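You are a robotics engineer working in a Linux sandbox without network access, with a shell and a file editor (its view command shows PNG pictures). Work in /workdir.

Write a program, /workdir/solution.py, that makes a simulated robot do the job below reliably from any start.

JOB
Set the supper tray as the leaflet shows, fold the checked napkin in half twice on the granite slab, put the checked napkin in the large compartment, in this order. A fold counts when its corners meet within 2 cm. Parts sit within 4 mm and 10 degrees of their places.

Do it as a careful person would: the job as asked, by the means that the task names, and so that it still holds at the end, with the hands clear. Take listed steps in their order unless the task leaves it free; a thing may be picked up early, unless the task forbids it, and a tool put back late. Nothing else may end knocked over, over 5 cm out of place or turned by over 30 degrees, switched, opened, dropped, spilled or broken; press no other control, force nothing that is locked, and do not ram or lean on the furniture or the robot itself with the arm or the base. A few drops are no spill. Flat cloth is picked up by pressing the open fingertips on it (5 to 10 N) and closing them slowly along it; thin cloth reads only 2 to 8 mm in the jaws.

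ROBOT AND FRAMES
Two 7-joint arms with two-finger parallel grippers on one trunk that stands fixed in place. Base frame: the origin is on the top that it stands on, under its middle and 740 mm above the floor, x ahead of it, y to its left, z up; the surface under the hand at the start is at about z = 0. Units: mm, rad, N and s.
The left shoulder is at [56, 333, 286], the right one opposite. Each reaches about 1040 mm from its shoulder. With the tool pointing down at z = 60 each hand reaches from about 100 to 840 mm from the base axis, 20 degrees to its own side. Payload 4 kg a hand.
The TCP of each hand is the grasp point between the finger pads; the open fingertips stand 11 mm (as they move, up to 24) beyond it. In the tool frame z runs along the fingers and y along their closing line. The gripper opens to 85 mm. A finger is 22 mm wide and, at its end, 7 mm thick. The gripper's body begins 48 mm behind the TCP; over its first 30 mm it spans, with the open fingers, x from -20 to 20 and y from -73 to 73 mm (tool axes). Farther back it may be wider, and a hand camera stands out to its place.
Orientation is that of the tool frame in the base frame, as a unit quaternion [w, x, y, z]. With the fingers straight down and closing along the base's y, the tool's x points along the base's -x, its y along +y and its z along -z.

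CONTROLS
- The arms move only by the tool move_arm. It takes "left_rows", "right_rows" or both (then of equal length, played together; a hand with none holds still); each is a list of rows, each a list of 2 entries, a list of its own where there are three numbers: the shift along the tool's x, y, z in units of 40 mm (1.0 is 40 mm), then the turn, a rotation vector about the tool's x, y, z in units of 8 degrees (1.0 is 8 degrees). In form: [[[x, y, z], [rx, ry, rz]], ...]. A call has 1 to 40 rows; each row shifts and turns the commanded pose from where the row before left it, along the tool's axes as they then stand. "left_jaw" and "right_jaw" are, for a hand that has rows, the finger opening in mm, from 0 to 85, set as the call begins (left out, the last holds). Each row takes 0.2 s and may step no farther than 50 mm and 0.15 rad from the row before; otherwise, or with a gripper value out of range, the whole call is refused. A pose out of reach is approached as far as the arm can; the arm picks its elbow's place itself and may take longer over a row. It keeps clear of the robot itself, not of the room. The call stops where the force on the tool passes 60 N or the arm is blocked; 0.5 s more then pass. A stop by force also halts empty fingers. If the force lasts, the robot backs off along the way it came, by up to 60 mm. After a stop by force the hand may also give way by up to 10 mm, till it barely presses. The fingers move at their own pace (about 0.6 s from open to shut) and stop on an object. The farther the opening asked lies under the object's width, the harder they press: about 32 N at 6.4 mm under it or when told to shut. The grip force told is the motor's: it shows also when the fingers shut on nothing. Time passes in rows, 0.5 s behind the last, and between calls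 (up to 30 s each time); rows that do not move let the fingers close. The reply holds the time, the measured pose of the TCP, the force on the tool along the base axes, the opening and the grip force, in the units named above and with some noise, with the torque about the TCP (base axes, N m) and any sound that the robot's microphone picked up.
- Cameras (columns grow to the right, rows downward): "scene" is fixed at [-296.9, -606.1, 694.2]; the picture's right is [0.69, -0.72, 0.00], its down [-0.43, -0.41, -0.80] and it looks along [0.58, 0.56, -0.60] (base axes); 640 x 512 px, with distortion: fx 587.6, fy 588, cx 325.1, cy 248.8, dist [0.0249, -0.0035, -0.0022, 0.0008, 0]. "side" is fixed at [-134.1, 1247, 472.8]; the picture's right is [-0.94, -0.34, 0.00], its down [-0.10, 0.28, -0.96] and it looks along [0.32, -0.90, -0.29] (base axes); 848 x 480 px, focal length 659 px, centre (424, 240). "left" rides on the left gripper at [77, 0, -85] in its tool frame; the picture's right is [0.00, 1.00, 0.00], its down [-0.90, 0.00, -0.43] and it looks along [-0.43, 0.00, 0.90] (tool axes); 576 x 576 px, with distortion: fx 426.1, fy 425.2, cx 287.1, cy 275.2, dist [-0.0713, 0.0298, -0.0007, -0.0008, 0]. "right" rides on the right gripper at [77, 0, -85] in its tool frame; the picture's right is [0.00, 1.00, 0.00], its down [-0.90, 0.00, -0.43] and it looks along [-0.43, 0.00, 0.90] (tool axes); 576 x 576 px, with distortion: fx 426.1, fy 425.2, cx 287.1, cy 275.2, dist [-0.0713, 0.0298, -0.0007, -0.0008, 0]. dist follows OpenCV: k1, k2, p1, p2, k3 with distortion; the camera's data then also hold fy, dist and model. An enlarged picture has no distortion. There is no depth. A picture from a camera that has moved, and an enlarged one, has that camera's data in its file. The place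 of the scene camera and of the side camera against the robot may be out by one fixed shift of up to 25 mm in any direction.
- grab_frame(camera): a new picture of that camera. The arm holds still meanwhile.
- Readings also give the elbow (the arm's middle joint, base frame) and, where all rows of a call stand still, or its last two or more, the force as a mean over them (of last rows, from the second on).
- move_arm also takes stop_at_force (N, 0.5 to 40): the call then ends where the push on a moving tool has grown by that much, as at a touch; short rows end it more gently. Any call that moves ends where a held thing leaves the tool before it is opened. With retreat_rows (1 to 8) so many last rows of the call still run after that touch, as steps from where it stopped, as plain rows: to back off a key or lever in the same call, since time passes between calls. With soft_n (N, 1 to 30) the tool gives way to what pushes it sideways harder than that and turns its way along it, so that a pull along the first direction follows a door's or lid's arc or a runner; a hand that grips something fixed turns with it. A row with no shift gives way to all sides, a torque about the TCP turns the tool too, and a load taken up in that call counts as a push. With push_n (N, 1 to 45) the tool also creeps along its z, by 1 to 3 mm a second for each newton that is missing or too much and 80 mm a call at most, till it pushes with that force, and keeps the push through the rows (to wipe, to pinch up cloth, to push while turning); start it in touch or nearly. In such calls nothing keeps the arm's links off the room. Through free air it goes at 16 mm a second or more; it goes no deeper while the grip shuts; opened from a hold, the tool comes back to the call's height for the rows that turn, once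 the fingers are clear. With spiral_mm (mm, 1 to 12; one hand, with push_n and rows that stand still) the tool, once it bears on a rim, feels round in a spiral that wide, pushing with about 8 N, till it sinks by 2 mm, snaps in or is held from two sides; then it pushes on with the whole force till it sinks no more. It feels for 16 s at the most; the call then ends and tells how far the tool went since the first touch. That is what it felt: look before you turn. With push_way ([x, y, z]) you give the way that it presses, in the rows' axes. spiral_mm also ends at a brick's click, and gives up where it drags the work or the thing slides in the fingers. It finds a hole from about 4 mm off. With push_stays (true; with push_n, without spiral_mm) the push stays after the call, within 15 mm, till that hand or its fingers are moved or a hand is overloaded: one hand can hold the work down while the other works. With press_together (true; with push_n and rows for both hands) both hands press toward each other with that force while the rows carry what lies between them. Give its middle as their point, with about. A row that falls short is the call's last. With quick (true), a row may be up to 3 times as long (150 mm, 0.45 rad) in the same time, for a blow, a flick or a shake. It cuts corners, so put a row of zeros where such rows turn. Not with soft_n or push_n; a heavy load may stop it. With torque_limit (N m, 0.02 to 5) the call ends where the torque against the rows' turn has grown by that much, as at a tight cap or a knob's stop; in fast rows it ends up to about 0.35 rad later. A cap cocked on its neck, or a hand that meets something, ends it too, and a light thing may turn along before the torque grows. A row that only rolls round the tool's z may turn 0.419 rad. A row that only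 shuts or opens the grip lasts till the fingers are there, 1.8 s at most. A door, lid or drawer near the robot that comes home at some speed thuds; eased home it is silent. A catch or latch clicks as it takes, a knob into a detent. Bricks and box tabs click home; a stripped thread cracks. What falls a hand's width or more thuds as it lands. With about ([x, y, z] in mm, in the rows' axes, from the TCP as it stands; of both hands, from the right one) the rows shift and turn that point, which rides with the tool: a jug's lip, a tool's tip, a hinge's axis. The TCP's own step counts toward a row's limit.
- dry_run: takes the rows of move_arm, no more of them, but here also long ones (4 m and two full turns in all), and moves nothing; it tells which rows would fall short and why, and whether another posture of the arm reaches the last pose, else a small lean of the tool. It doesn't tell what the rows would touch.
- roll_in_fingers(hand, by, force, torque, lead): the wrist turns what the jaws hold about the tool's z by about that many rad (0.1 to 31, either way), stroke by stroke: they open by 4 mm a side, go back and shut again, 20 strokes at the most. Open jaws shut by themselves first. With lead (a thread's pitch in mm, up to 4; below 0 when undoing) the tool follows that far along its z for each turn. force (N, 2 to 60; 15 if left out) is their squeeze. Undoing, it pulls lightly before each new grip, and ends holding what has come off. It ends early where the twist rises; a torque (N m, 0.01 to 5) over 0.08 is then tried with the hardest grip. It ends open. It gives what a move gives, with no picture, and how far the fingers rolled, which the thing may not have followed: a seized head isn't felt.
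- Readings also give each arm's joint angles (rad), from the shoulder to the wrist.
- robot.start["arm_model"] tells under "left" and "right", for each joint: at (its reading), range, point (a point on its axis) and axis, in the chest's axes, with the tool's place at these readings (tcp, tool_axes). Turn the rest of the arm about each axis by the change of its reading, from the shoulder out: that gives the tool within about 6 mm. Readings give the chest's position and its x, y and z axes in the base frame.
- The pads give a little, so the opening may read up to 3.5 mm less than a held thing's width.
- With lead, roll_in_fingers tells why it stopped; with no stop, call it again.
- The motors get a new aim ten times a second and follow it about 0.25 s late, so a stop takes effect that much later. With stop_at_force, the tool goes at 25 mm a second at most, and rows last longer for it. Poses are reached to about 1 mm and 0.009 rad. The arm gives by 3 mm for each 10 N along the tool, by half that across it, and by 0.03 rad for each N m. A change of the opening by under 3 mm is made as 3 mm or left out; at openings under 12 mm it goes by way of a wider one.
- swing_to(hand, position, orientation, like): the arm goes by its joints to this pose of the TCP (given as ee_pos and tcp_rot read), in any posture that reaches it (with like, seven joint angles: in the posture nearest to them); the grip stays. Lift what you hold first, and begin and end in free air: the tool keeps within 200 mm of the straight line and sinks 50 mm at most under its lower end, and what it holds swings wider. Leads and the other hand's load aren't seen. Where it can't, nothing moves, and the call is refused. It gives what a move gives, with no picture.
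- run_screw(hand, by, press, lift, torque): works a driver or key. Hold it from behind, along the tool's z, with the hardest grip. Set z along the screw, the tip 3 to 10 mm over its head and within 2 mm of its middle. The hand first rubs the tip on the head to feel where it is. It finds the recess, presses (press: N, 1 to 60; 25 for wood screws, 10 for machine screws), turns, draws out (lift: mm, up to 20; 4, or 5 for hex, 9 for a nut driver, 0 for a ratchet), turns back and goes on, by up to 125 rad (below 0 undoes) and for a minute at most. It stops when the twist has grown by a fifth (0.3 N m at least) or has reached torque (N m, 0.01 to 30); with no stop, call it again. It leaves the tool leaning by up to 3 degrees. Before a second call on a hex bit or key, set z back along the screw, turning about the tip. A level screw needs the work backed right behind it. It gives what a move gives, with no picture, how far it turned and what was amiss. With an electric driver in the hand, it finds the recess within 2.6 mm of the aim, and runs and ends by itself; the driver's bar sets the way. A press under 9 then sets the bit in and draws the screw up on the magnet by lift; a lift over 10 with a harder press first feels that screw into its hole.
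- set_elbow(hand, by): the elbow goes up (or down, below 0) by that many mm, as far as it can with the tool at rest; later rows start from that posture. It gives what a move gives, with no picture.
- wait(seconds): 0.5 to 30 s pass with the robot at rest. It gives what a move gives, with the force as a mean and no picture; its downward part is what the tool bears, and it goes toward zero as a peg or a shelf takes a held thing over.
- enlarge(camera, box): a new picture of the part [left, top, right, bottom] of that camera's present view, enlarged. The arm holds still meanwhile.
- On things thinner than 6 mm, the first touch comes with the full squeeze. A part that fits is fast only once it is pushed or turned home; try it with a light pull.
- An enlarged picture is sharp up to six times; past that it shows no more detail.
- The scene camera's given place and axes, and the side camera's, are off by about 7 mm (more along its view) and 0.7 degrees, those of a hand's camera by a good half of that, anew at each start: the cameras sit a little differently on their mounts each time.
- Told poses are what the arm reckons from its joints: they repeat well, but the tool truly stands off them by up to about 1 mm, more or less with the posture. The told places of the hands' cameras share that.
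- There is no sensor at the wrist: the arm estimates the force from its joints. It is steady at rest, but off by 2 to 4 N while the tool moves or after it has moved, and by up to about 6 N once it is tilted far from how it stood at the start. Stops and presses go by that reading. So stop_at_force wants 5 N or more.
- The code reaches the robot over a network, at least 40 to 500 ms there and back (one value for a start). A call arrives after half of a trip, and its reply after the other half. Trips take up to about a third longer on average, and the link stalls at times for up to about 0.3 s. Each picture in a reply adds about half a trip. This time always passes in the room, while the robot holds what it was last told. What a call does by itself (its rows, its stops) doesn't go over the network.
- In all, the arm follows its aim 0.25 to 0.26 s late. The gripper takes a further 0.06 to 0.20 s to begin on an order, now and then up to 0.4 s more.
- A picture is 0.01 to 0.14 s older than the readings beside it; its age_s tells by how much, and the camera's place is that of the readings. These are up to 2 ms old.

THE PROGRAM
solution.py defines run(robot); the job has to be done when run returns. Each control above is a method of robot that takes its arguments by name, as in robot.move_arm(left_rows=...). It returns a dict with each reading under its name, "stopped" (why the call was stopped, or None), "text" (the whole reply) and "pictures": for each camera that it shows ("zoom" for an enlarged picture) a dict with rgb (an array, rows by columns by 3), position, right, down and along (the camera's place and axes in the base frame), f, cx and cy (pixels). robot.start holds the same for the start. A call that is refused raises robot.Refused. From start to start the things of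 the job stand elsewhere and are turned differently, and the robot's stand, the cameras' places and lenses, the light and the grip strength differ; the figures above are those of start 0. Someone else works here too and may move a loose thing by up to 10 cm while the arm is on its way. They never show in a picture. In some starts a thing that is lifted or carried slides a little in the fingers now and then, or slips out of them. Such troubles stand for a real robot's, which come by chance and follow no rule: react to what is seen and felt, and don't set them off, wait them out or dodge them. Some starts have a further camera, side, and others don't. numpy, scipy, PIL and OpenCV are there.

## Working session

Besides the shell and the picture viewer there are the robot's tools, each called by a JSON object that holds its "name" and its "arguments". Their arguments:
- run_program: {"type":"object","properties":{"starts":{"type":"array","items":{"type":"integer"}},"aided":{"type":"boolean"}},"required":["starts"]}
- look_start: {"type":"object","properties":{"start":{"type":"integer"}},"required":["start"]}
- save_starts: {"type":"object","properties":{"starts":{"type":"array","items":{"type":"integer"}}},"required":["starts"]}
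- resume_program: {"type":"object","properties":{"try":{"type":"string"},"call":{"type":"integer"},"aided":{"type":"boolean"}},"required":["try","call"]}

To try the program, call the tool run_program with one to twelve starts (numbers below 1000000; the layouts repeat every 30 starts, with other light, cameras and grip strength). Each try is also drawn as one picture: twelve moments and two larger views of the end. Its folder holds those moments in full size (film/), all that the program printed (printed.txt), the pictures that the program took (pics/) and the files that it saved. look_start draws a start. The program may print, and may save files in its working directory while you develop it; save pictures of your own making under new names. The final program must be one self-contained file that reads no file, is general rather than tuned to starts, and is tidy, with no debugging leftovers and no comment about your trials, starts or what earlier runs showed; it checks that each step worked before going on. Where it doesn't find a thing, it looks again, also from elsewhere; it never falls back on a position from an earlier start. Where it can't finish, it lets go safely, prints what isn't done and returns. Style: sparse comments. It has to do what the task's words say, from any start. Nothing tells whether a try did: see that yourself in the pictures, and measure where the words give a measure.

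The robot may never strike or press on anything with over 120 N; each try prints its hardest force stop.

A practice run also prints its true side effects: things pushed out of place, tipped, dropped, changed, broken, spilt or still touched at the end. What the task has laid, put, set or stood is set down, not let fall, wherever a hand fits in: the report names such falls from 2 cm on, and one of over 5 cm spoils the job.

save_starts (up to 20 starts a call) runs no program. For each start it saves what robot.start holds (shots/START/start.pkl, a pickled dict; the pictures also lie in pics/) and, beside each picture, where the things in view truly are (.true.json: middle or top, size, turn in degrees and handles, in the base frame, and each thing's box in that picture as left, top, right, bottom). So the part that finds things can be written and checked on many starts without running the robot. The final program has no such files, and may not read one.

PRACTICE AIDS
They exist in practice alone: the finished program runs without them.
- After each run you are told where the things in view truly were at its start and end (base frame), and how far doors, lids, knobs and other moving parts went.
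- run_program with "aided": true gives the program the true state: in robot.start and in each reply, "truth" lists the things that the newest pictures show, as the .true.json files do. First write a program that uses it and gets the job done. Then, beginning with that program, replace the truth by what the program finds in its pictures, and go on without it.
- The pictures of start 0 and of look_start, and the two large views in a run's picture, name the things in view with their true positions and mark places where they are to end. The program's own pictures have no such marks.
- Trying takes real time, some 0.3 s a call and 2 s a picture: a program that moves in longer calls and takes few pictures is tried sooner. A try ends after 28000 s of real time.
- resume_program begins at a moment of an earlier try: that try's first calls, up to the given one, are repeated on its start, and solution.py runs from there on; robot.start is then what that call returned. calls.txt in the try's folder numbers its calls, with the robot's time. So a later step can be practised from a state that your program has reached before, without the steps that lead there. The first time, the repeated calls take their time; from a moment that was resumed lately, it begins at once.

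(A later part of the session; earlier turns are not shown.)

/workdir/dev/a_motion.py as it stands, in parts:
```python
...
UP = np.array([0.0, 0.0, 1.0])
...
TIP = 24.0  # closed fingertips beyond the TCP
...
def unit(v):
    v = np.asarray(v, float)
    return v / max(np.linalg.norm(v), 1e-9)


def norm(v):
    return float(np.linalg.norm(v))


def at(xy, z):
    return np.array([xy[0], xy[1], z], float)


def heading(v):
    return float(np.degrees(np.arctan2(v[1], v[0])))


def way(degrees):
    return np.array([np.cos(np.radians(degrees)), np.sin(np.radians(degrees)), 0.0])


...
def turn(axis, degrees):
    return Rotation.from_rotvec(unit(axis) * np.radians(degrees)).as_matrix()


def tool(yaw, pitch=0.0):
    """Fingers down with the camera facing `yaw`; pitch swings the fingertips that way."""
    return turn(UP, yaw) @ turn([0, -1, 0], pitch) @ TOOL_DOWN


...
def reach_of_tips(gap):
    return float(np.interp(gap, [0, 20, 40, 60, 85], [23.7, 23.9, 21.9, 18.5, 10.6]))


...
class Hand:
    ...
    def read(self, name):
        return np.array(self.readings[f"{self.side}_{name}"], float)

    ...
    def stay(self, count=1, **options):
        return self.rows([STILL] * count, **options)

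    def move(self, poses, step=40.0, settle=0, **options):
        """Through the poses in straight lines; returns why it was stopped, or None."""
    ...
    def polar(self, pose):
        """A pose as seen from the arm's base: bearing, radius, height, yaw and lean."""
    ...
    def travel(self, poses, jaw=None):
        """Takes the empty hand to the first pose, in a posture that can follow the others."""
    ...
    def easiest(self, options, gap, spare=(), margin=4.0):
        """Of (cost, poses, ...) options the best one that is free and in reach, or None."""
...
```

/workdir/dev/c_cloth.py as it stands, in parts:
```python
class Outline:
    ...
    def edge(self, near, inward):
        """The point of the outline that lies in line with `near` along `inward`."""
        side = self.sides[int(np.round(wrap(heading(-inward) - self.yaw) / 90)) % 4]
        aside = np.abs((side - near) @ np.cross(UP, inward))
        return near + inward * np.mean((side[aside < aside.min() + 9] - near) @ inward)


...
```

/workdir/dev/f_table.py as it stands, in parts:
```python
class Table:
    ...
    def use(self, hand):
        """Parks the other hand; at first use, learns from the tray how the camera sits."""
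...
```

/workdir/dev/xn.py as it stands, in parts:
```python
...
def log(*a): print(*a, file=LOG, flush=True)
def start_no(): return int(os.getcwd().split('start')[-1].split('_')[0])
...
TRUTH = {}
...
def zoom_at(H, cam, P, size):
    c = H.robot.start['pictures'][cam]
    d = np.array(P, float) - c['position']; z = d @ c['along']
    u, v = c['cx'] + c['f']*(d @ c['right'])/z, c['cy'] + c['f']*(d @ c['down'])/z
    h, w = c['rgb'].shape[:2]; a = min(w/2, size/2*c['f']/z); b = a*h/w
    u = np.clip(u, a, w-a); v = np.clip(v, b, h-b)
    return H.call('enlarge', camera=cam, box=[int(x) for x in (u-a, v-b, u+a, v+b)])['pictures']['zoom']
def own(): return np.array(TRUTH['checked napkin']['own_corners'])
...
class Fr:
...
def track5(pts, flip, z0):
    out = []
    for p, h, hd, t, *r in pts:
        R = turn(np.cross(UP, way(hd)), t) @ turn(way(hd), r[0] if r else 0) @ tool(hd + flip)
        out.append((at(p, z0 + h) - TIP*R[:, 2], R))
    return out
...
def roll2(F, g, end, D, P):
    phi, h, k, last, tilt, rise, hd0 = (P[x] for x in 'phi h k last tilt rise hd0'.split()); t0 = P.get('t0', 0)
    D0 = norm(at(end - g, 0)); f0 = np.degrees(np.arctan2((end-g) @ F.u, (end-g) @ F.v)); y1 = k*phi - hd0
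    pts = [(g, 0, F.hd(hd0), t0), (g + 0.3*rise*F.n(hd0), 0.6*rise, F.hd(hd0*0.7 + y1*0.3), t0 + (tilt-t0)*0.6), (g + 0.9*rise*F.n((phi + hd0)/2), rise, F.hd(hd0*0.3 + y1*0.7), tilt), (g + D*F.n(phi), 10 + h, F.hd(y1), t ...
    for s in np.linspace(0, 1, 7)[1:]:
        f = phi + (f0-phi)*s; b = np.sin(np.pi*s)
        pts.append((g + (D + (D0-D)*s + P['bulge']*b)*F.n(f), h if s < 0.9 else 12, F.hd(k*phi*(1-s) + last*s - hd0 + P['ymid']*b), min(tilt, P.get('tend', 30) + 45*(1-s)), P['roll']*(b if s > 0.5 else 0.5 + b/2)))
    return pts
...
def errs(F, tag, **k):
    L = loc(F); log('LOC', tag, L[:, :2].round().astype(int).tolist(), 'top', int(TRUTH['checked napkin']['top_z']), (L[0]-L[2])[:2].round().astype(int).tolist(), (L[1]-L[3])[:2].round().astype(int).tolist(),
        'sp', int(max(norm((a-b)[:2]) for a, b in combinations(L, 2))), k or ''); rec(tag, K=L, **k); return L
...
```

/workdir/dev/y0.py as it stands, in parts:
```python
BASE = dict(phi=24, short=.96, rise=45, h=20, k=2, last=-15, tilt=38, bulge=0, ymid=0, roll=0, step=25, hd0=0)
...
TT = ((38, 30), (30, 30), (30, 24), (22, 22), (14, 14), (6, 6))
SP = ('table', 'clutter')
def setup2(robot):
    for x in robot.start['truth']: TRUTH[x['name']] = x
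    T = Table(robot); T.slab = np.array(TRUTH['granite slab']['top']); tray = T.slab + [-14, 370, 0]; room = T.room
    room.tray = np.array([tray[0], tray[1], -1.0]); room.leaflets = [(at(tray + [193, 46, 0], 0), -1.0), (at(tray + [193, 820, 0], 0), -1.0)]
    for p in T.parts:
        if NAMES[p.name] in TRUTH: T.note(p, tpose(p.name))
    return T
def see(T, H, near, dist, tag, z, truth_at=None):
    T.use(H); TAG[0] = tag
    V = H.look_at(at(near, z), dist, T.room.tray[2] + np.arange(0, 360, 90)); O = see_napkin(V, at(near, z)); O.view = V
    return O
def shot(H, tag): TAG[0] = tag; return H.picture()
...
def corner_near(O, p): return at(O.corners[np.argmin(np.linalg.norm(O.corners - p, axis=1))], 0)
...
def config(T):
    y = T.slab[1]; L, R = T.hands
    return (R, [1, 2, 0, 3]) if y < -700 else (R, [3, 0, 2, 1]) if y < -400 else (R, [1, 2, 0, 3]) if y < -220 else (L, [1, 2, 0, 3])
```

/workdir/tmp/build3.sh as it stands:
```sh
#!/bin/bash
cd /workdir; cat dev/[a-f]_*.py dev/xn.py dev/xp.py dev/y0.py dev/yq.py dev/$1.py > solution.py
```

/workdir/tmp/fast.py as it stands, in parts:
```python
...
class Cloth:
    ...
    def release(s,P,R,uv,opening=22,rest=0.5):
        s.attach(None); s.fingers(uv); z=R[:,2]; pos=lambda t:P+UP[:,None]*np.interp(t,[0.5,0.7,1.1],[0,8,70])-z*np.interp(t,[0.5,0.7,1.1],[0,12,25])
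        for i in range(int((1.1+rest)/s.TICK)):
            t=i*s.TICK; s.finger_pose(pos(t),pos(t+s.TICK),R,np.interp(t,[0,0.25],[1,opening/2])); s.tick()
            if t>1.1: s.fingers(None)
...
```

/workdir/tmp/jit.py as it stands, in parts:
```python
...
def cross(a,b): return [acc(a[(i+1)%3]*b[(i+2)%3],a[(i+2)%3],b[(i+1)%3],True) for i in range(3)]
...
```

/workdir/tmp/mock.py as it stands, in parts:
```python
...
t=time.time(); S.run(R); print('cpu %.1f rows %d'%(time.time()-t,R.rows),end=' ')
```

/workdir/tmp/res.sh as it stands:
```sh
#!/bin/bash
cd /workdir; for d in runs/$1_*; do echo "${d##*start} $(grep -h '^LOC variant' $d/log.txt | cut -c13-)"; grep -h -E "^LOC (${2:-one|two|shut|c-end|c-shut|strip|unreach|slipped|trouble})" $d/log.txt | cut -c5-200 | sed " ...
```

View /workdir/tmp/m1.png

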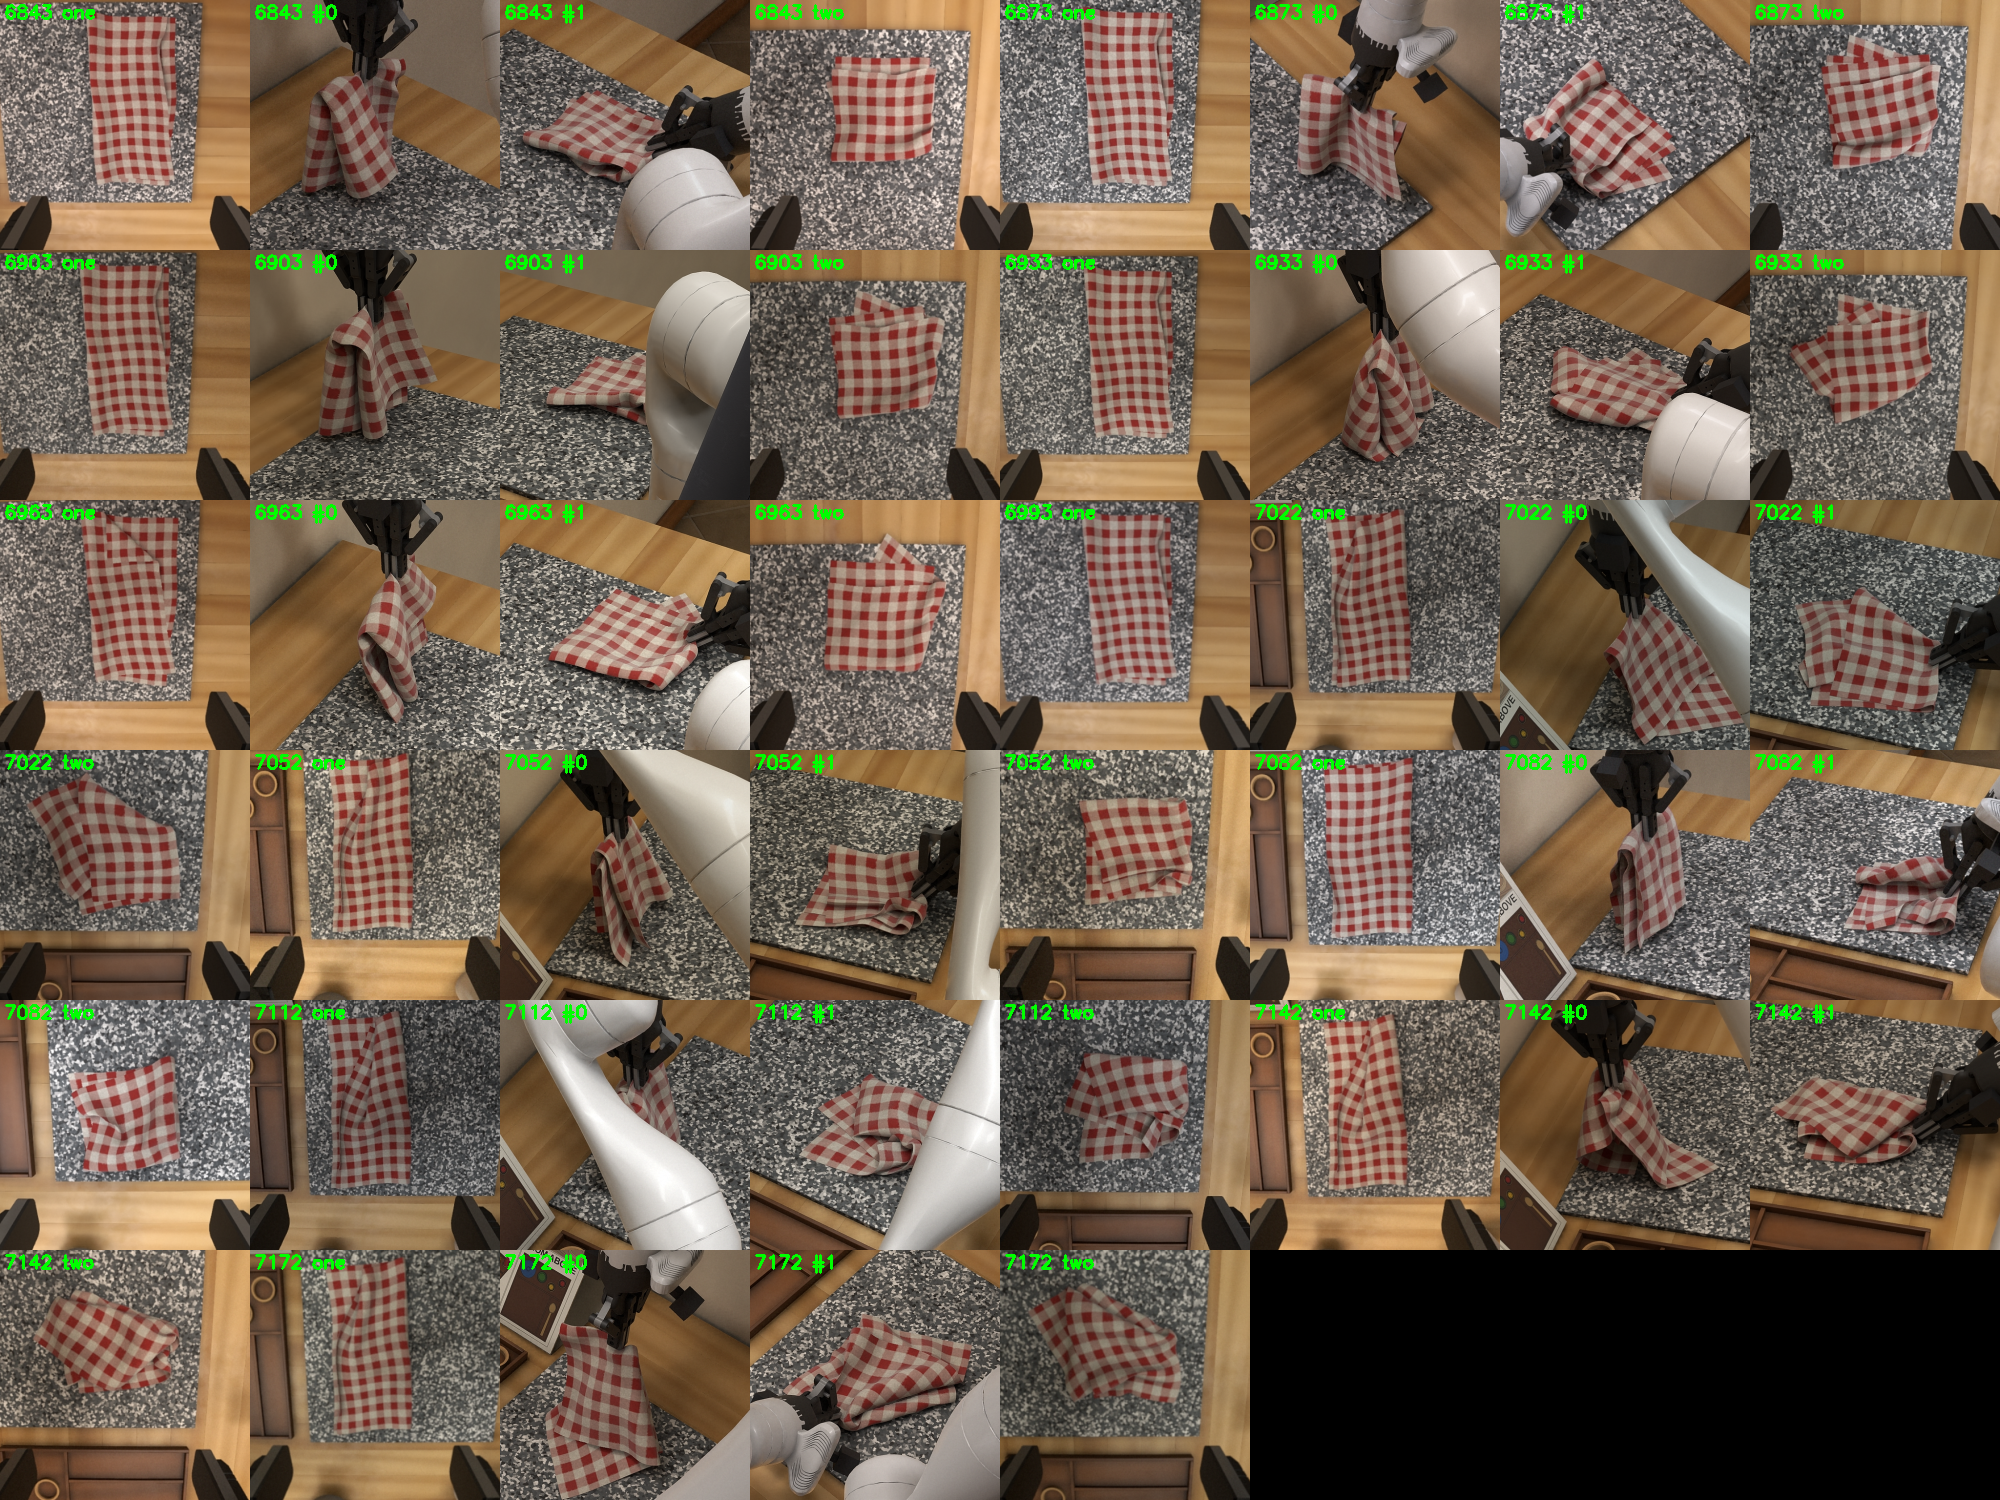

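```bash
cd /workdir; python - <<'EOF'
import json
print([t for t in json.load(open('/workdir/shots/3/pics/000_scene.true.json'))['things'] if t['name'] in('granite slab','checked napkin')])
EOF
cat >> dev/yq.py <<'EOF'
def drag(H, p, d, along, jaw=80, force=5, z=9.5):
    """two open fingertips, in line along `along`, draw the cloth by d"""
    tip = reach_of_tips(jaw); hd = heading(along) + 90
    path = lambda f: [(at(p, z + 45 + tip), tool(hd + f)), (at(p, z + 2 + tip), tool(hd + f)), (at(p + d, z + tip), tool(hd + f)), (at(p + d, z + 45 + tip), tool(hd + f))]
    b = H.easiest([(abs(H.polar(path(f)[0])[3] - H.polar(H.pose)[3])/900, path(f)) for f in (0, 180)], jaw, spare=SP)
    if b is None: log('LOC unreachable drag'); return
    W = b[1]; H.travel(W, jaw=jaw); H.move(W[1:2], step=25); H.stay(3, push_n=force); q, R = H.pose
    H.move([(q + d, R)], step=8, push_n=force, settle=1); q, R = H.pose
    H.move([(q + 45*UP, R)], step=25)
def scoop_poses(rim, n, theta, jaw, flip, pts):
    """poses that put the lower pad's tip edge at (inward, height) from the rim's foot"""
    R = turn(np.cross(UP, n), -theta) @ tool(heading(n) + flip); c = np.cos(np.radians(theta))*n + np.sin(np.radians(theta))*UP
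    return [(at(rim + a*n, h) - reach_of_tips(jaw)*R[:, 2] + jaw/2*c, R) for a, h in pts]
EOF
cat > dev/y4.py <<'EOF'
def run(robot):
    T = setup2(robot); H, order = config(T); i = (start_no()//30) % 12; o = (8, 13, 18, 24, 32, 13)[i % 6]; log('LOC variant', o)
    T.use(H); n = way(-1); side = way(89); rim = at(T.slab, 0) - 193*n
    C = own(); e = (C[0] + C[1])/2; drag(H, at(e, 0) + 48*n, -((e - rim) @ n + o)*n, side)
    TR = [(42, 0), (30, 0), (42, 1), (30, 1), (15, 1), (15, 2), (30, 2), (0, 2)]
    for k in range(8):
        theta, kind = TR[(k + 3*(i//5)) % 8]; s = (-120, 40, -40, 120, -80, 80, 0, -135)[k]; C = own(); f = ((C[0] - rim) @ side - s)/((C[0] - C[1]) @ side)
        oo = -((C[0]*(1 - f) + C[1]*f - rim) @ n); z0 = 7*np.sin(np.radians(theta)) + 1; z1 = z0 + 9; jaw = 24
        pts = [[(-3, z0), (0, z1), (4, z1)], [(min(-oo + 7, -3), z0), (min(-oo + 14, 0), z1 + 8), (6, z1 + 10), (6, z1 + 2)], [(min(-oo + 3, -3), z0), (min(-oo + 6, -1), z1 + 3), (-oo + 16, z1 + 14), (-oo + 26, z1 + 14), (-oo + 24, z1 + 2)]][kind]
        b = H.easiest([(0, scoop_poses(rim + s*side, n, theta, jaw, f, [(-oo - 9, 60), (-oo - 9, z0)] + pts)) for f in (90, -90)], jaw, spare=SP)
        if b is None: log('LOC unreachable', theta); continue
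        W = b[1]; H.travel(W, jaw=jaw); H.move(W[1:2], step=15, settle=1); F0 = H.read('ft_force'); shot(H, 'shut'); H.move(W[2:], step=3); shot(H, 'shut'); H.stay(1, jaw=0); gap = H.gap
        p, R = H.pose; H.move([(p + 25*UP + 10*n, R)], step=12); shot(H, 'shut'); top = TRUTH['checked napkin']['top_z']
        H.move([(p - 6*n, R)], step=12); H.stay(1, jaw=24); H.move([(p - 40*n + 3*UP, R), (p - 40*n + 60*UP, R)], step=15)
        log('LOC try', theta, kind, 's', s, 'over %.1f' % oo, 'z', C[:2, 2], 'gap', gap, 'top', top, 'Fz', F0[2], 'after', TRUTH['checked napkin']['top_z'])
EOF
bash tmp/build3.sh y4; timeout 250 python tmp/mock.py 7203 2>&1 | tail -n 5; grep LOC tmp/mk_start7203/log.txt | cut -c1-160
```

```text
[{'name': 'checked napkin', 'centre': [371.0, -594.0, 8.0], 'corners': [[202.0, -746.0, 9.0], [525.0, -759.0, 9.0], [532.0, -436.0, 9.0], [209.0, -422.0, 9.0]], 'top_z': 11.0, 'own_corners': [[209.0, -422.0, 9.0], [202.0, -746.0, 9.0], [525.0, -759.0, 9.0], [532.0, -436.0, 9.0]], 'lies_open': 1.0, 'box': [221, 75, 391, 209]}, {'name': 'granite slab', 'top': [371.0, -593.0, 8.0], 'size': [386.0, 386.0], 'yaw': -91.0}]
/workdir/solution.py:1630: RuntimeWarning: divide by zero encountered in scalar divide
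  theta, kind = TR[(k + 3*(i//5)) % 8]; s = (-120, 40, -40, 120, -80, 80, 0, -135)[k]; C = own(); f = ((C[0] - rim) @ side - s)/((C[0] - C[1]) @ side)
/workdir/solution.py:1631: RuntimeWarning: invalid value encountered in add
  oo = -((C[0]*(1 - f) + C[1]*f - rim) @ n); z0 = 7*np.sin(np.radians(theta)) + 1; z1 = z0 + 9; jaw = 24
cpu 1.3 rows 231 LOC variant 8
LOC use  ('right', array([ 357., -223.,   -1.]), array([0., 0., 0., 0., 0., 0.])) #10
LOC try 42 0 s -120 over -26.8 z [9. 9.] gap 4.0 top 11.0 Fz 0.0 after 11.0
LOC unreachable 30
LOC try 42 1 s -40 over -47.2 z [9. 9.] gap 4.0 top 11.0 Fz 0.0 after 11.0
LOC unreachable 30
LOC unreachable 15
LOC unreachable 15
LOC unreachable 30
LOC unreachable 0
```

{"name": "run_program", "arguments": {"starts": [7203,7233,7263,7293,7323,7353], "aided": true}}

```text
start 7203: the program ran to its end; ended at 135 s after 70 calls; force stops 0; side effects: none; picture: runs/034_start7203/film.png
truly, at the start (base frame, mm): soup cup middle [98.0, -72.0, 34.0], turned -141.0 degrees; soup cup cover middle [260.0, -11.0, 17.0], turned -125.0 degrees; salt pot middle [429.0, 120.0, 27.0], turned 133.0 degrees; pepper pot middle [475.0, 150.0, 27.0], turned -144.0 degrees; relish dish middle [401.0, -43.0, 16.0], turned -117.0 degrees; beech soup spoon middle [228.0, 78.0, 7.0], turned -80.0 degrees; checked napkin middle [371.0, -594.0, 8.0], its own corners [[209.0, -422.0, 9.0], [202.0, -746.0, 9.0], [525.0, -759.0, 9.0], [532.0, -436.0, 9.0]], 100% lying open; granite slab top [371.0, -593.0, 8.0], turned -91.0 degrees; large compartment top [301.0, -192.0, 6.0], turned -91.0 degrees; leaflet middle [646.0, -178.0, 133.0], turned -91.0 degrees; supper tray middle [357.0, -223.0, 9.0], turned -91.0 degrees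; empanada middle [422.0, 271.0, 23.0], turned -88.0 degrees
truly, at the end (base frame, mm): soup cup middle [98.0, -72.0, 34.0], turned -141.0 degrees; soup cup cover middle [260.0, -11.0, 17.0], turned -125.0 degrees; salt pot middle [429.0, 120.0, 27.0], turned 133.0 degrees; pepper pot middle [475.0, 150.0, 27.0], turned -144.0 degrees; relish dish middle [401.0, -43.0, 16.0], turned -117.0 degrees; beech soup spoon middle [228.0, 78.0, 7.0], turned -80.0 degrees; checked napkin middle [327.0, -603.0, 8.0], its own corners [[161.0, -440.0, 3.0], [167.0, -752.0, 7.0], [483.0, -765.0, 9.0], [483.0, -441.0, 9.0]], 100% lying open; granite slab top [371.0, -593.0, 8.0], turned -91.0 degrees; large compartment top [301.0, -192.0, 6.0], turned -91.0 degrees
truly, parts that move: white pizza box back wall turns from 90 (shut) to 0 (open) degrees: -0 at the start, -0 to -0 on the way, -0 at the end; white pizza box lid turns from 90 (shut) to 0 (open) degrees: 0 at the start, 0 to 0 on the way, 0 at the end; white pizza box right back ear turns from 90 (shut) to 0 (open) degrees: 0 at the start, 0 to 0 on the way, 0 at the end; white pizza box right lid wing turns from 90 (shut) to 0 (open) degrees: 0 at the start, 0 to 0 on the way, 0 at the end

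start 7233: the program ran to its end; ended at 142 s after 72 calls; force stops 0; side effects: none; picture: runs/034_start7233/film.png
truly, at the start (base frame, mm): soup cup middle [98.0, -72.0, 34.0], turned -141.0 degrees; soup cup cover middle [260.0, -11.0, 17.0], turned -125.0 degrees; salt pot middle [429.0, 120.0, 27.0], turned 133.0 degrees; pepper pot middle [475.0, 150.0, 27.0], turned -144.0 degrees; relish dish middle [401.0, -43.0, 16.0], turned -117.0 degrees; beech soup spoon middle [228.0, 78.0, 7.0], turned -80.0 degrees; checked napkin middle [371.0, -594.0, 8.0], its own corners [[209.0, -422.0, 9.0], [202.0, -746.0, 9.0], [525.0, -759.0, 9.0], [532.0, -436.0, 9.0]], 100% lying open; granite slab top [371.0, -593.0, 8.0], turned -91.0 degrees; large compartment top [301.0, -192.0, 6.0], turned -91.0 degrees; leaflet middle [646.0, -178.0, 133.0], turned -91.0 degrees; supper tray middle [357.0, -223.0, 9.0], turned -91.0 degrees
truly, at the end (base frame, mm): soup cup middle [98.0, -72.0, 34.0], turned -141.0 degrees; soup cup cover middle [260.0, -11.0, 17.0], turned -125.0 degrees; salt pot middle [429.0, 120.0, 27.0], turned 133.0 degrees; pepper pot middle [475.0, 150.0, 27.0], turned -144.0 degrees; relish dish middle [401.0, -43.0, 16.0], turned -117.0 degrees; beech soup spoon middle [228.0, 78.0, 7.0], turned -80.0 degrees; checked napkin middle [327.0, -602.0, 9.0], its own corners [[165.0, -432.0, 8.0], [165.0, -748.0, 7.0], [477.0, -769.0, 9.0], [488.0, -445.0, 9.0]], 100% lying open; granite slab top [371.0, -593.0, 8.0], turned -91.0 degrees; large compartment top [301.0, -192.0, 6.0], turned -91.0 degrees
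truly, parts that move: white pizza box left back ear turns from 90 (shut) to 0 (open) degrees: 0 at the start, 0 to 0 on the way, 0 at the end; white pizza box left lid wing turns from 90 (shut) to 0 (open) degrees: 0 at the start, 0 to 0 on the way, 0 at the end; white pizza box lid turns from 90 (shut) to 0 (open) degrees: 0 at the start, 0 to 0 on the way, 0 at the end; white pizza box left side turns from 90 (shut) to 0 (open) degrees: 0 at the start, 0 to 0 on the way, 0 at the end; white pizza box lid flap turns from 90 (shut) to 0 (open) degrees: 0 at the start, 0 to 0 on the way, 0 at the end

start 7263: the program ran to its end; ended at 163 s after 76 calls; force stops 0; side effects: none; picture: runs/034_start7263/film.png
truly, at the start (base frame, mm): soup cup middle [98.0, -72.0, 34.0], turned -141.0 degrees; soup cup cover middle [260.0, -11.0, 17.0], turned -125.0 degrees; salt pot middle [429.0, 120.0, 27.0], turned 133.0 degrees; pepper pot middle [475.0, 150.0, 27.0], turned -144.0 degrees; relish dish middle [401.0, -43.0, 16.0], turned -117.0 degrees; beech soup spoon middle [228.0, 78.0, 7.0], turned -80.0 degrees; checked napkin middle [371.0, -594.0, 8.0], its own corners [[209.0, -422.0, 9.0], [202.0, -746.0, 9.0], [525.0, -759.0, 9.0], [532.0, -436.0, 9.0]], 100% lying open; granite slab top [371.0, -593.0, 8.0], turned -91.0 degrees; large compartment top [301.0, -192.0, 6.0], turned -91.0 degrees; supper tray middle [357.0, -223.0, 9.0], turned -91.0 degrees; leaflet middle [646.0, -178.0, 133.0], turned -91.0 degrees; empanada middle [422.0, 271.0, 23.0], turned -88.0 degrees; empanada middle [340.0, 272.0, 23.0], turned -97.0 degrees
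truly, at the end (base frame, mm): soup cup middle [98.0, -72.0, 34.0], turned -141.0 degrees; soup cup cover middle [260.0, -11.0, 17.0], turned -125.0 degrees; salt pot middle [429.0, 120.0, 27.0], turned 133.0 degrees; pepper pot middle [475.0, 150.0, 27.0], turned -144.0 degrees; relish dish middle [401.0, -43.0, 16.0], turned -117.0 degrees; beech soup spoon middle [228.0, 78.0, 7.0], turned -80.0 degrees; checked napkin middle [316.0, -608.0, 9.0], its own corners [[158.0, -435.0, 1.0], [180.0, -756.0, 9.0], [461.0, -778.0, 9.0], [479.0, -455.0, 9.0]], 100% lying open; granite slab top [371.0, -593.0, 8.0], turned -91.0 degrees; large compartment top [301.0, -192.0, 6.0], turned -91.0 degrees

start 7293: the program ran to its end; ended at 158 s after 76 calls; force stops 0; side effects: none; picture: runs/034_start7293/film.png
truly, at the start (base frame, mm): soup cup middle [98.0, -72.0, 34.0], turned -141.0 degrees; soup cup cover middle [260.0, -11.0, 17.0], turned -125.0 degrees; salt pot middle [429.0, 120.0, 27.0], turned 133.0 degrees; pepper pot middle [475.0, 150.0, 27.0], turned -144.0 degrees; relish dish middle [401.0, -43.0, 16.0], turned -117.0 degrees; beech soup spoon middle [228.0, 78.0, 7.0], turned -80.0 degrees; checked napkin middle [371.0, -594.0, 8.0], its own corners [[209.0, -422.0, 9.0], [202.0, -746.0, 9.0], [525.0, -759.0, 9.0], [532.0, -436.0, 9.0]], 100% lying open; granite slab top [371.0, -593.0, 8.0], turned -91.0 degrees; large compartment top [301.0, -192.0, 6.0], turned -91.0 degrees; leaflet middle [646.0, -178.0, 133.0], turned -91.0 degrees; supper tray middle [357.0, -223.0, 9.0], turned -91.0 degrees
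truly, at the end (base frame, mm): soup cup middle [98.0, -72.0, 34.0], turned -141.0 degrees; soup cup cover middle [260.0, -11.0, 17.0], turned -125.0 degrees; salt pot middle [429.0, 120.0, 27.0], turned 133.0 degrees; pepper pot middle [475.0, 150.0, 27.0], turned -144.0 degrees; relish dish middle [401.0, -43.0, 16.0], turned -117.0 degrees; beech soup spoon middle [228.0, 78.0, 7.0], turned -80.0 degrees; checked napkin middle [314.0, -603.0, 8.0], its own corners [[151.0, -436.0, 1.0], [150.0, -748.0, 1.0], [467.0, -767.0, 9.0], [473.0, -444.0, 9.0]], 100% lying open; granite slab top [371.0, -593.0, 8.0], turned -91.0 degrees; large compartment top [301.0, -192.0, 6.0], turned -91.0 degrees

start 7323: the program ran to its end; ended at 169 s after 76 calls; force stops 0; side effects: none; picture: runs/034_start7323/film.png
truly, at the start (base frame, mm): soup cup middle [98.0, -72.0, 34.0], turned -141.0 degrees; soup cup cover middle [260.0, -11.0, 17.0], turned -125.0 degrees; salt pot middle [429.0, 120.0, 27.0], turned 133.0 degrees; pepper pot middle [475.0, 150.0, 27.0], turned -144.0 degrees; relish dish middle [401.0, -43.0, 16.0], turned -117.0 degrees; beech soup spoon middle [228.0, 78.0, 7.0], turned -80.0 degrees; checked napkin middle [371.0, -594.0, 8.0], its own corners [[209.0, -422.0, 9.0], [202.0, -746.0, 9.0], [525.0, -759.0, 9.0], [532.0, -436.0, 9.0]], 100% lying open; granite slab top [371.0, -593.0, 8.0], turned -91.0 degrees; large compartment top [301.0, -192.0, 6.0], turned -91.0 degrees; supper tray middle [357.0, -223.0, 9.0], turned -91.0 degrees; leaflet middle [646.0, -178.0, 133.0], turned -91.0 degrees; empanada middle [422.0, 271.0, 23.0], turned -88.0 degrees; empanada middle [340.0, 272.0, 23.0], turned -97.0 degrees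; walnut board middle [340.0, 272.0, 6.0], turned -91.0 degrees; empanada middle [258.0, 273.0, 23.0], turned -86.0 degrees
truly, at the end (base frame, mm): soup cup middle [98.0, -72.0, 34.0], turned -141.0 degrees; soup cup cover middle [260.0, -11.0, 17.0], turned -125.0 degrees; salt pot middle [429.0, 120.0, 27.0], turned 133.0 degrees; pepper pot middle [475.0, 150.0, 27.0], turned -144.0 degrees; relish dish middle [401.0, -43.0, 16.0], turned -117.0 degrees; beech soup spoon middle [228.0, 78.0, 7.0], turned -80.0 degrees; checked napkin middle [303.0, -598.0, 8.0], its own corners [[149.0, -420.0, 1.0], [134.0, -740.0, 1.0], [446.0, -770.0, 9.0], [471.0, -448.0, 9.0]], 100% lying open; granite slab top [371.0, -593.0, 8.0], turned -91.0 degrees; large compartment top [301.0, -192.0, 6.0], turned -91.0 degrees

start 7353: the program ran to its end; ended at 174 s after 76 calls; force stops 0; side effects: none; picture: runs/034_start7353/film.png
truly, at the start (base frame, mm): soup cup middle [98.0, -72.0, 34.0], turned -141.0 degrees; soup cup cover middle [260.0, -11.0, 17.0], turned -125.0 degrees; salt pot middle [429.0, 120.0, 27.0], turned 133.0 degrees; pepper pot middle [475.0, 150.0, 27.0], turned -144.0 degrees; relish dish middle [401.0, -43.0, 16.0], turned -117.0 degrees; beech soup spoon middle [228.0, 78.0, 7.0], turned -80.0 degrees; checked napkin middle [371.0, -594.0, 8.0], its own corners [[209.0, -422.0, 9.0], [202.0, -746.0, 9.0], [525.0, -759.0, 9.0], [532.0, -436.0, 9.0]], 100% lying open; granite slab top [371.0, -593.0, 8.0], turned -91.0 degrees; large compartment top [301.0, -192.0, 6.0], turned -91.0 degrees; leaflet middle [646.0, -178.0, 133.0], turned -91.0 degrees; supper tray middle [357.0, -223.0, 9.0], turned -91.0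 degrees
truly, at the end (base frame, mm): soup cup middle [98.0, -72.0, 34.0], turned -141.0 degrees; soup cup cover middle [260.0, -11.0, 17.0], turned -125.0 degrees; salt pot middle [429.0, 120.0, 27.0], turned 133.0 degrees; pepper pot middle [475.0, 150.0, 27.0], turned -144.0 degrees; relish dish middle [401.0, -43.0, 16.0], turned -117.0 degrees; beech soup spoon middle [228.0, 78.0, 7.0], turned -80.0 degrees; checked napkin middle [329.0, -597.0, 9.0], its own corners [[163.0, -430.0, 6.0], [168.0, -742.0, 17.0], [482.0, -760.0, 9.0], [486.0, -437.0, 9.0]], 100% lying open; granite slab top [371.0, -593.0, 8.0], turned -91.0 degrees; large compartment top [301.0, -192.0, 6.0], turned -91.0 degrees; white pizza box left back ear middle [241.0, 707.0, 2.0], turned to 0.0 degrees (shut 90.0, open 0.0)
truly, parts that move: white pizza box back wall turns from 90 (shut) to 0 (open) degrees: -0 at the start, -0 to -0 on the way, -0 at the end; white pizza box left back ear turns from 90 (shut) to 0 (open) degrees: 0 at the start, 0 to 0 on the way, 0 at the end; white pizza box lid turns from 90 (shut) to 0 (open) degrees: 0 at the start, 0 to 0 on the way, 0 at the end; white pizza box left lid wing turns from 90 (shut) to 0 (open) degrees: 0 at the start, 0 to 0 on the way, 0 at the end; white pizza box left side turns from 90 (shut) to 0 (open) degrees: 0 at the start, 0 to 0 on the way, 0 at the end; white pizza box right back ear turns from 90 (shut) to 0 (open) degrees: 0 at the start, 0 to 0 on the way, 0 at the end
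```

```bash
cd /workdir; bash tmp/res.sh 034 'try|unreach|slipped|stopped'; python tmp/tagm.py 034 12 166 shut 7233 7263 7293 7323
```

```text
7203 8
   try 42 0 s -120 over 3.9 z [9. 9.] gap 0.9 top 50.0 Fz 2.8 after 11.0
   unreachable 30
   try 42 1 s -40 over 3.5 z [9. 9.] gap 0.0 top 11.0 Fz 3.3 after 11.0
   unreachable 30
   try 15 1 s -80 over 2.1 z [9. 9.] gap 0.0 top 11.0 Fz 2.2 after 11.0
   unreachable 15
   try 30 2 s 0 over 4.5 z [9. 9.] gap 0.0 top 11.0 Fz 3.2 after 11.0
   try 0 2 s -135 over -0.8 z [9. 9.] gap 1.6 top 43.0 Fz 18.9 after 14.0
7233 13
   stopped stopped in row 2 (right hand): the held thing left the tool; the commanded pose is now the measured one
   try 42 0 s -120 over 12.2 z [9. 8.] gap 1.5 top 57.0 Fz -1.0 after 11.0
   unreachable 30
   try 42 1 s -40 over 10.9 z [9. 8.] gap 0.0 top 11.0 Fz -1.0 after 11.0
   unreachable 30
   try 15 1 s -80 over 10.7 z [9. 8.] gap 0.0 top 11.0 Fz -0.5 after 11.0
   unreachable 15
   try 30 2 s 0 over 10.6 z [9. 8.] gap 0.0 top 11.0 Fz -0.4 after 11.0
   try 0 2 s -135 over 9.5 z [9. 8.] gap 0.8 top 36.0 Fz 15.5 after 15.0
7263 18
   try 42 0 s -120 over 16.3 z [7. 5.] gap 10.4 top 59.0 Fz 0.2 after 11.0
   unreachable 30
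   try 42 1 s -40 over 16.9 z [4. 1.] gap 0.0 top 11.0 Fz -0.6 after 11.0
   unreachable 30
   try 15 1 s -80 over 16.7 z [4. 1.] gap 0.0 top 11.0 Fz -0.4 after 11.0
   unreachable 15
   try 30 2 s 0 over 16.5 z [4. 4.] gap 0.0 top 11.0 Fz -1.0 after 11.0
   try 0 2 s -135 over 14.6 z [4. 4.] gap 0.0 top 28.0 Fz 17.3 after 27.0
7293 24
   try 42 0 s -120 over 21.3 z [2. 2.] gap 0.0 top 11.0 Fz -0.1 after 11.0
   unreachable 30
   try 42 1 s -40 over 19.9 z [2. 1.] gap 1.8 top 55.0 Fz -0.3 after 16.0
   unreachable 30
   try 15 1 s -80 over 19.9 z [2. 1.] gap 0.0 top 16.0 Fz 0.8 after 16.0
   unreachable 15
   try 30 2 s 0 over 20.1 z [2. 3.] gap 0.0 top 16.0 Fz 0.7 after 16.0
   try 0 2 s -135 over 18.6 z [2. 3.] gap 2.8 top 36.0 Fz 16.8 after 15.0
7323 32
   try 42 0 s -120 over 31.8 z [1. 1.] gap 0.0 top 11.0 Fz 2.0 after 11.0
   unreachable 30
   try 42 1 s -40 over 33.5 z [1. 1.] gap 0.0 top 11.0 Fz 2.7 after 11.0
   unreachable 30
   try 15 1 s -80 over 34.2 z [1. 1.] gap 0.0 top 12.0 Fz 2.7 after 12.0
   unreachable 15
   try 30 2 s 0 over 32.8 z [1. 1.] gap 0.0 top 12.0 Fz 1.2 after 12.0
   try 0 2 s -135 over 35.1 z [1. 1.] gap 0.0 top 20.0 Fz -0.4 after 20.0
7353 13
   try 30 1 s -120 over 9.5 z [9. 8.] gap 1.8 top 56.0 Fz 2.1 after 12.0
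   unreachable 15
   try 15 2 s -40 over 8.7 z [9. 9.] gap 0.0 top 11.0 Fz 0.1 after 11.0
   unreachable 30
   try 0 2 s -80 over 7.9 z [9. 9.] gap 0.0 top 23.0 Fz 18.0 after 22.0
   unreachable 42
   try 30 0 s 0 over 16.1 z [6. 8.] gap 0.0 top 22.0 Fz 0.5 after 22.0
   try 42 1 s -135 over 14.6 z [6. 8.] gap 1.0 top 55.0 Fz 0.7 after 19.0
```

View /workdir/tmp/m1.png

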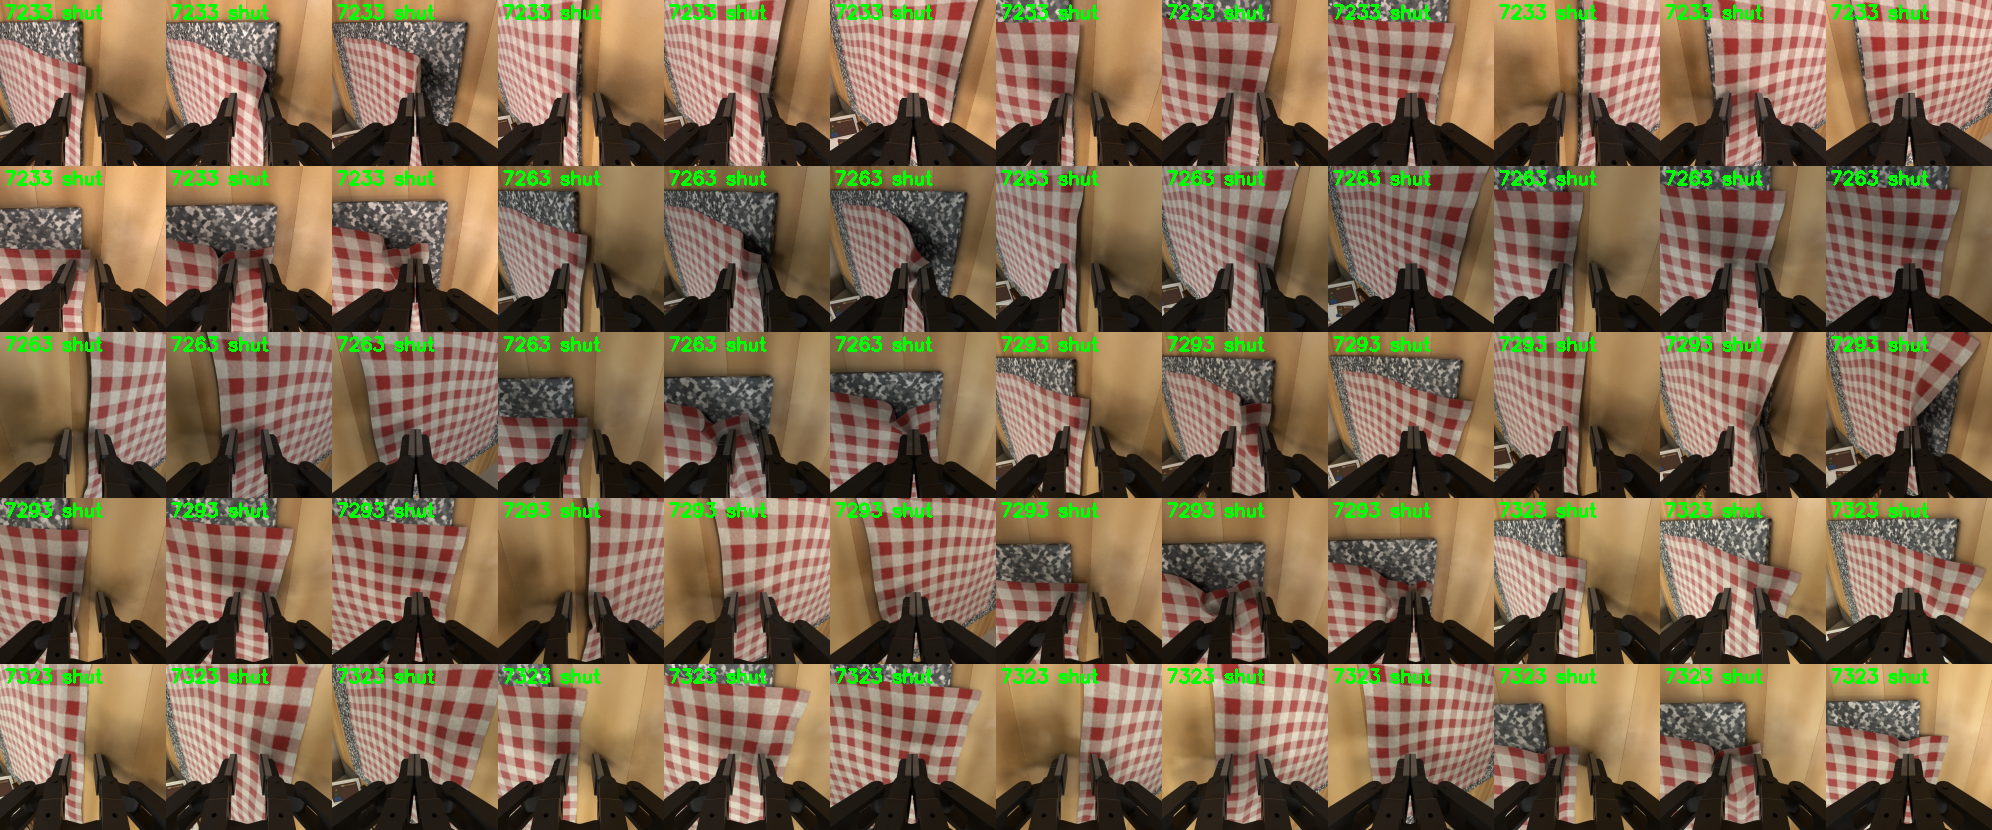

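```bash
cd /workdir; cat >> dev/yq.py <<'EOF'
def rim_of(T, v):
    n = way(-1 + 90*np.round((heading(v) + 1)/90)); return at(T.slab, 0) - 193*n, n
def frame_of(O, order):
    K = [corner_near(O, c) for c in own()[order]]
    u = unit(K[1] - K[0] + K[3] - K[2]); side = -np.sign(np.cross(u, K[2] - K[0])[2]); F = Fr(K[0], u, -side*np.cross(UP, u), order); F.K, F.side = K, side; return F
def scoop(H, W, jaw):
    H.travel(W, jaw=jaw); H.move(W[1:2], step=15, settle=1); H.move(W[2:5], step=3); H.stay(1, jaw=0)
def fold1s(T, H, order, a, du=0, dv=0, theta=42, want=9, **P):
    P = dict(BASE, t0=-theta, **P); O = see(T, H, T.slab, 520, 'flat', 9.5); F = frame_of(O, order); rim, n = rim_of(T, F.v)
    for _ in range(3):
        e = at(O.edge(F.P(a, 0), F.v), 0); o = (rim - e) @ n
        if abs(o - want) < 3.5: break
        drag(H, at(O.edge(F.P(161, 0), F.v), 0) + 48*n, (o - want - 1)*n, F.u)
        O = see(T, H, T.slab - 40*n, 520, 'flat', 9.5); F = frame_of(O, order)
    z0 = 7*np.sin(np.radians(theta)) + 1; jaw = 24; m = o + 8; options = []
    for t, fl in product(TT, (90, -90)):
        S = scoop_poses(e + o*n, n, theta, jaw, fl, [(-o - 9, 60), (-o - 9, z0), (-3, z0), (0, z0 + 9), (4, z0 + 9)]); g = at(S[-1][0] + TIP*S[-1][1][:, 2], 0)
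        phi = np.radians(P['phi']); D = 2*((161.5 - m)*np.cos(phi) - a*np.sin(phi))*P['short']
        options.append((0.03*(70 - sum(t)), S + track5(roll2(F, g, F.K[2] + (a + du)*F.u + (dv + 8 - m)*F.v, D, dict(P, tilt=t[0], tend=t[1])), fl, 9.5)[1:], t))
    b = H.easiest(options, jaw, spare=SP)
    if b is None: log('LOC unreachable'); return F, O, False
    W = b[1]; scoop(H, W, jaw); shot(H, 'shut'); errs(F, 'shut', gap=H.gap, t=b[2], o=round(o))
    if H.gap < 0.5: return F, O, False
    stop = H.move(W[5:], step=P['step'])
    if stop: log('LOC slipped', stop, H.gap)
    errs(F, 'held'); zoom_at(H, 'scene', at(F.P(161, 240), 10), 480); release(H, F.v, 0, 9.5)
    O = see(T, H, F.P(150, 220), 470, 'one', 12); L = errs(F, 'one')
    return F, O, max(norm(L[0] - L[2]), norm(L[1] - L[3])) < 35
EOF
cat > dev/y4.py <<'EOF'
V1 = [(25, 24), (25, 32), (50, 24), (74, 24), (74, 17), (110, 14)]
def run(robot):
    T = setup2(robot); H = T.hands[1]; i = (start_no()//30) % 12; a, phi = V1[i % 6]; order = [[1, 0, 2, 3], [1, 2, 0, 3]][i//6]; log('LOC variant', a, phi, order)
    fold1s(T, H, order, a, phi=phi, last=0)
EOF
bash tmp/build3.sh y4; for s in 7563 7713 7743 7893; do timeout 250 python tmp/mock.py $s 2>&1 | tail -n 5; grep -E "LOC (shut|unre)" tmp/mk_start$s/log.txt | cut -c1-160; done
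```

```text
cpu 1.8 rows 304 LOC shut [[13, 0], [337, 7], [0, 323], [323, 330]] top 11 [13, -323] [14, -323] sp 461 {'gap': 4.0, 't': (14, 14), 'o': -26}
cpu 1.7 rows 297 LOC shut [[13, 0], [337, 7], [0, 323], [323, 330]] top 11 [13, -323] [14, -323] sp 461 {'gap': 4.0, 't': (14, 14), 'o': -25}
cpu 1.7 rows 226 LOC unreachable
cpu 2.0 rows 302 LOC shut [[0, 13], [323, 0], [7, 337], [330, 323]] top 11 [-7, -324] [-7, -323] sp 461 {'gap': 4.0, 't': (30, 24), 'o': -26}
```

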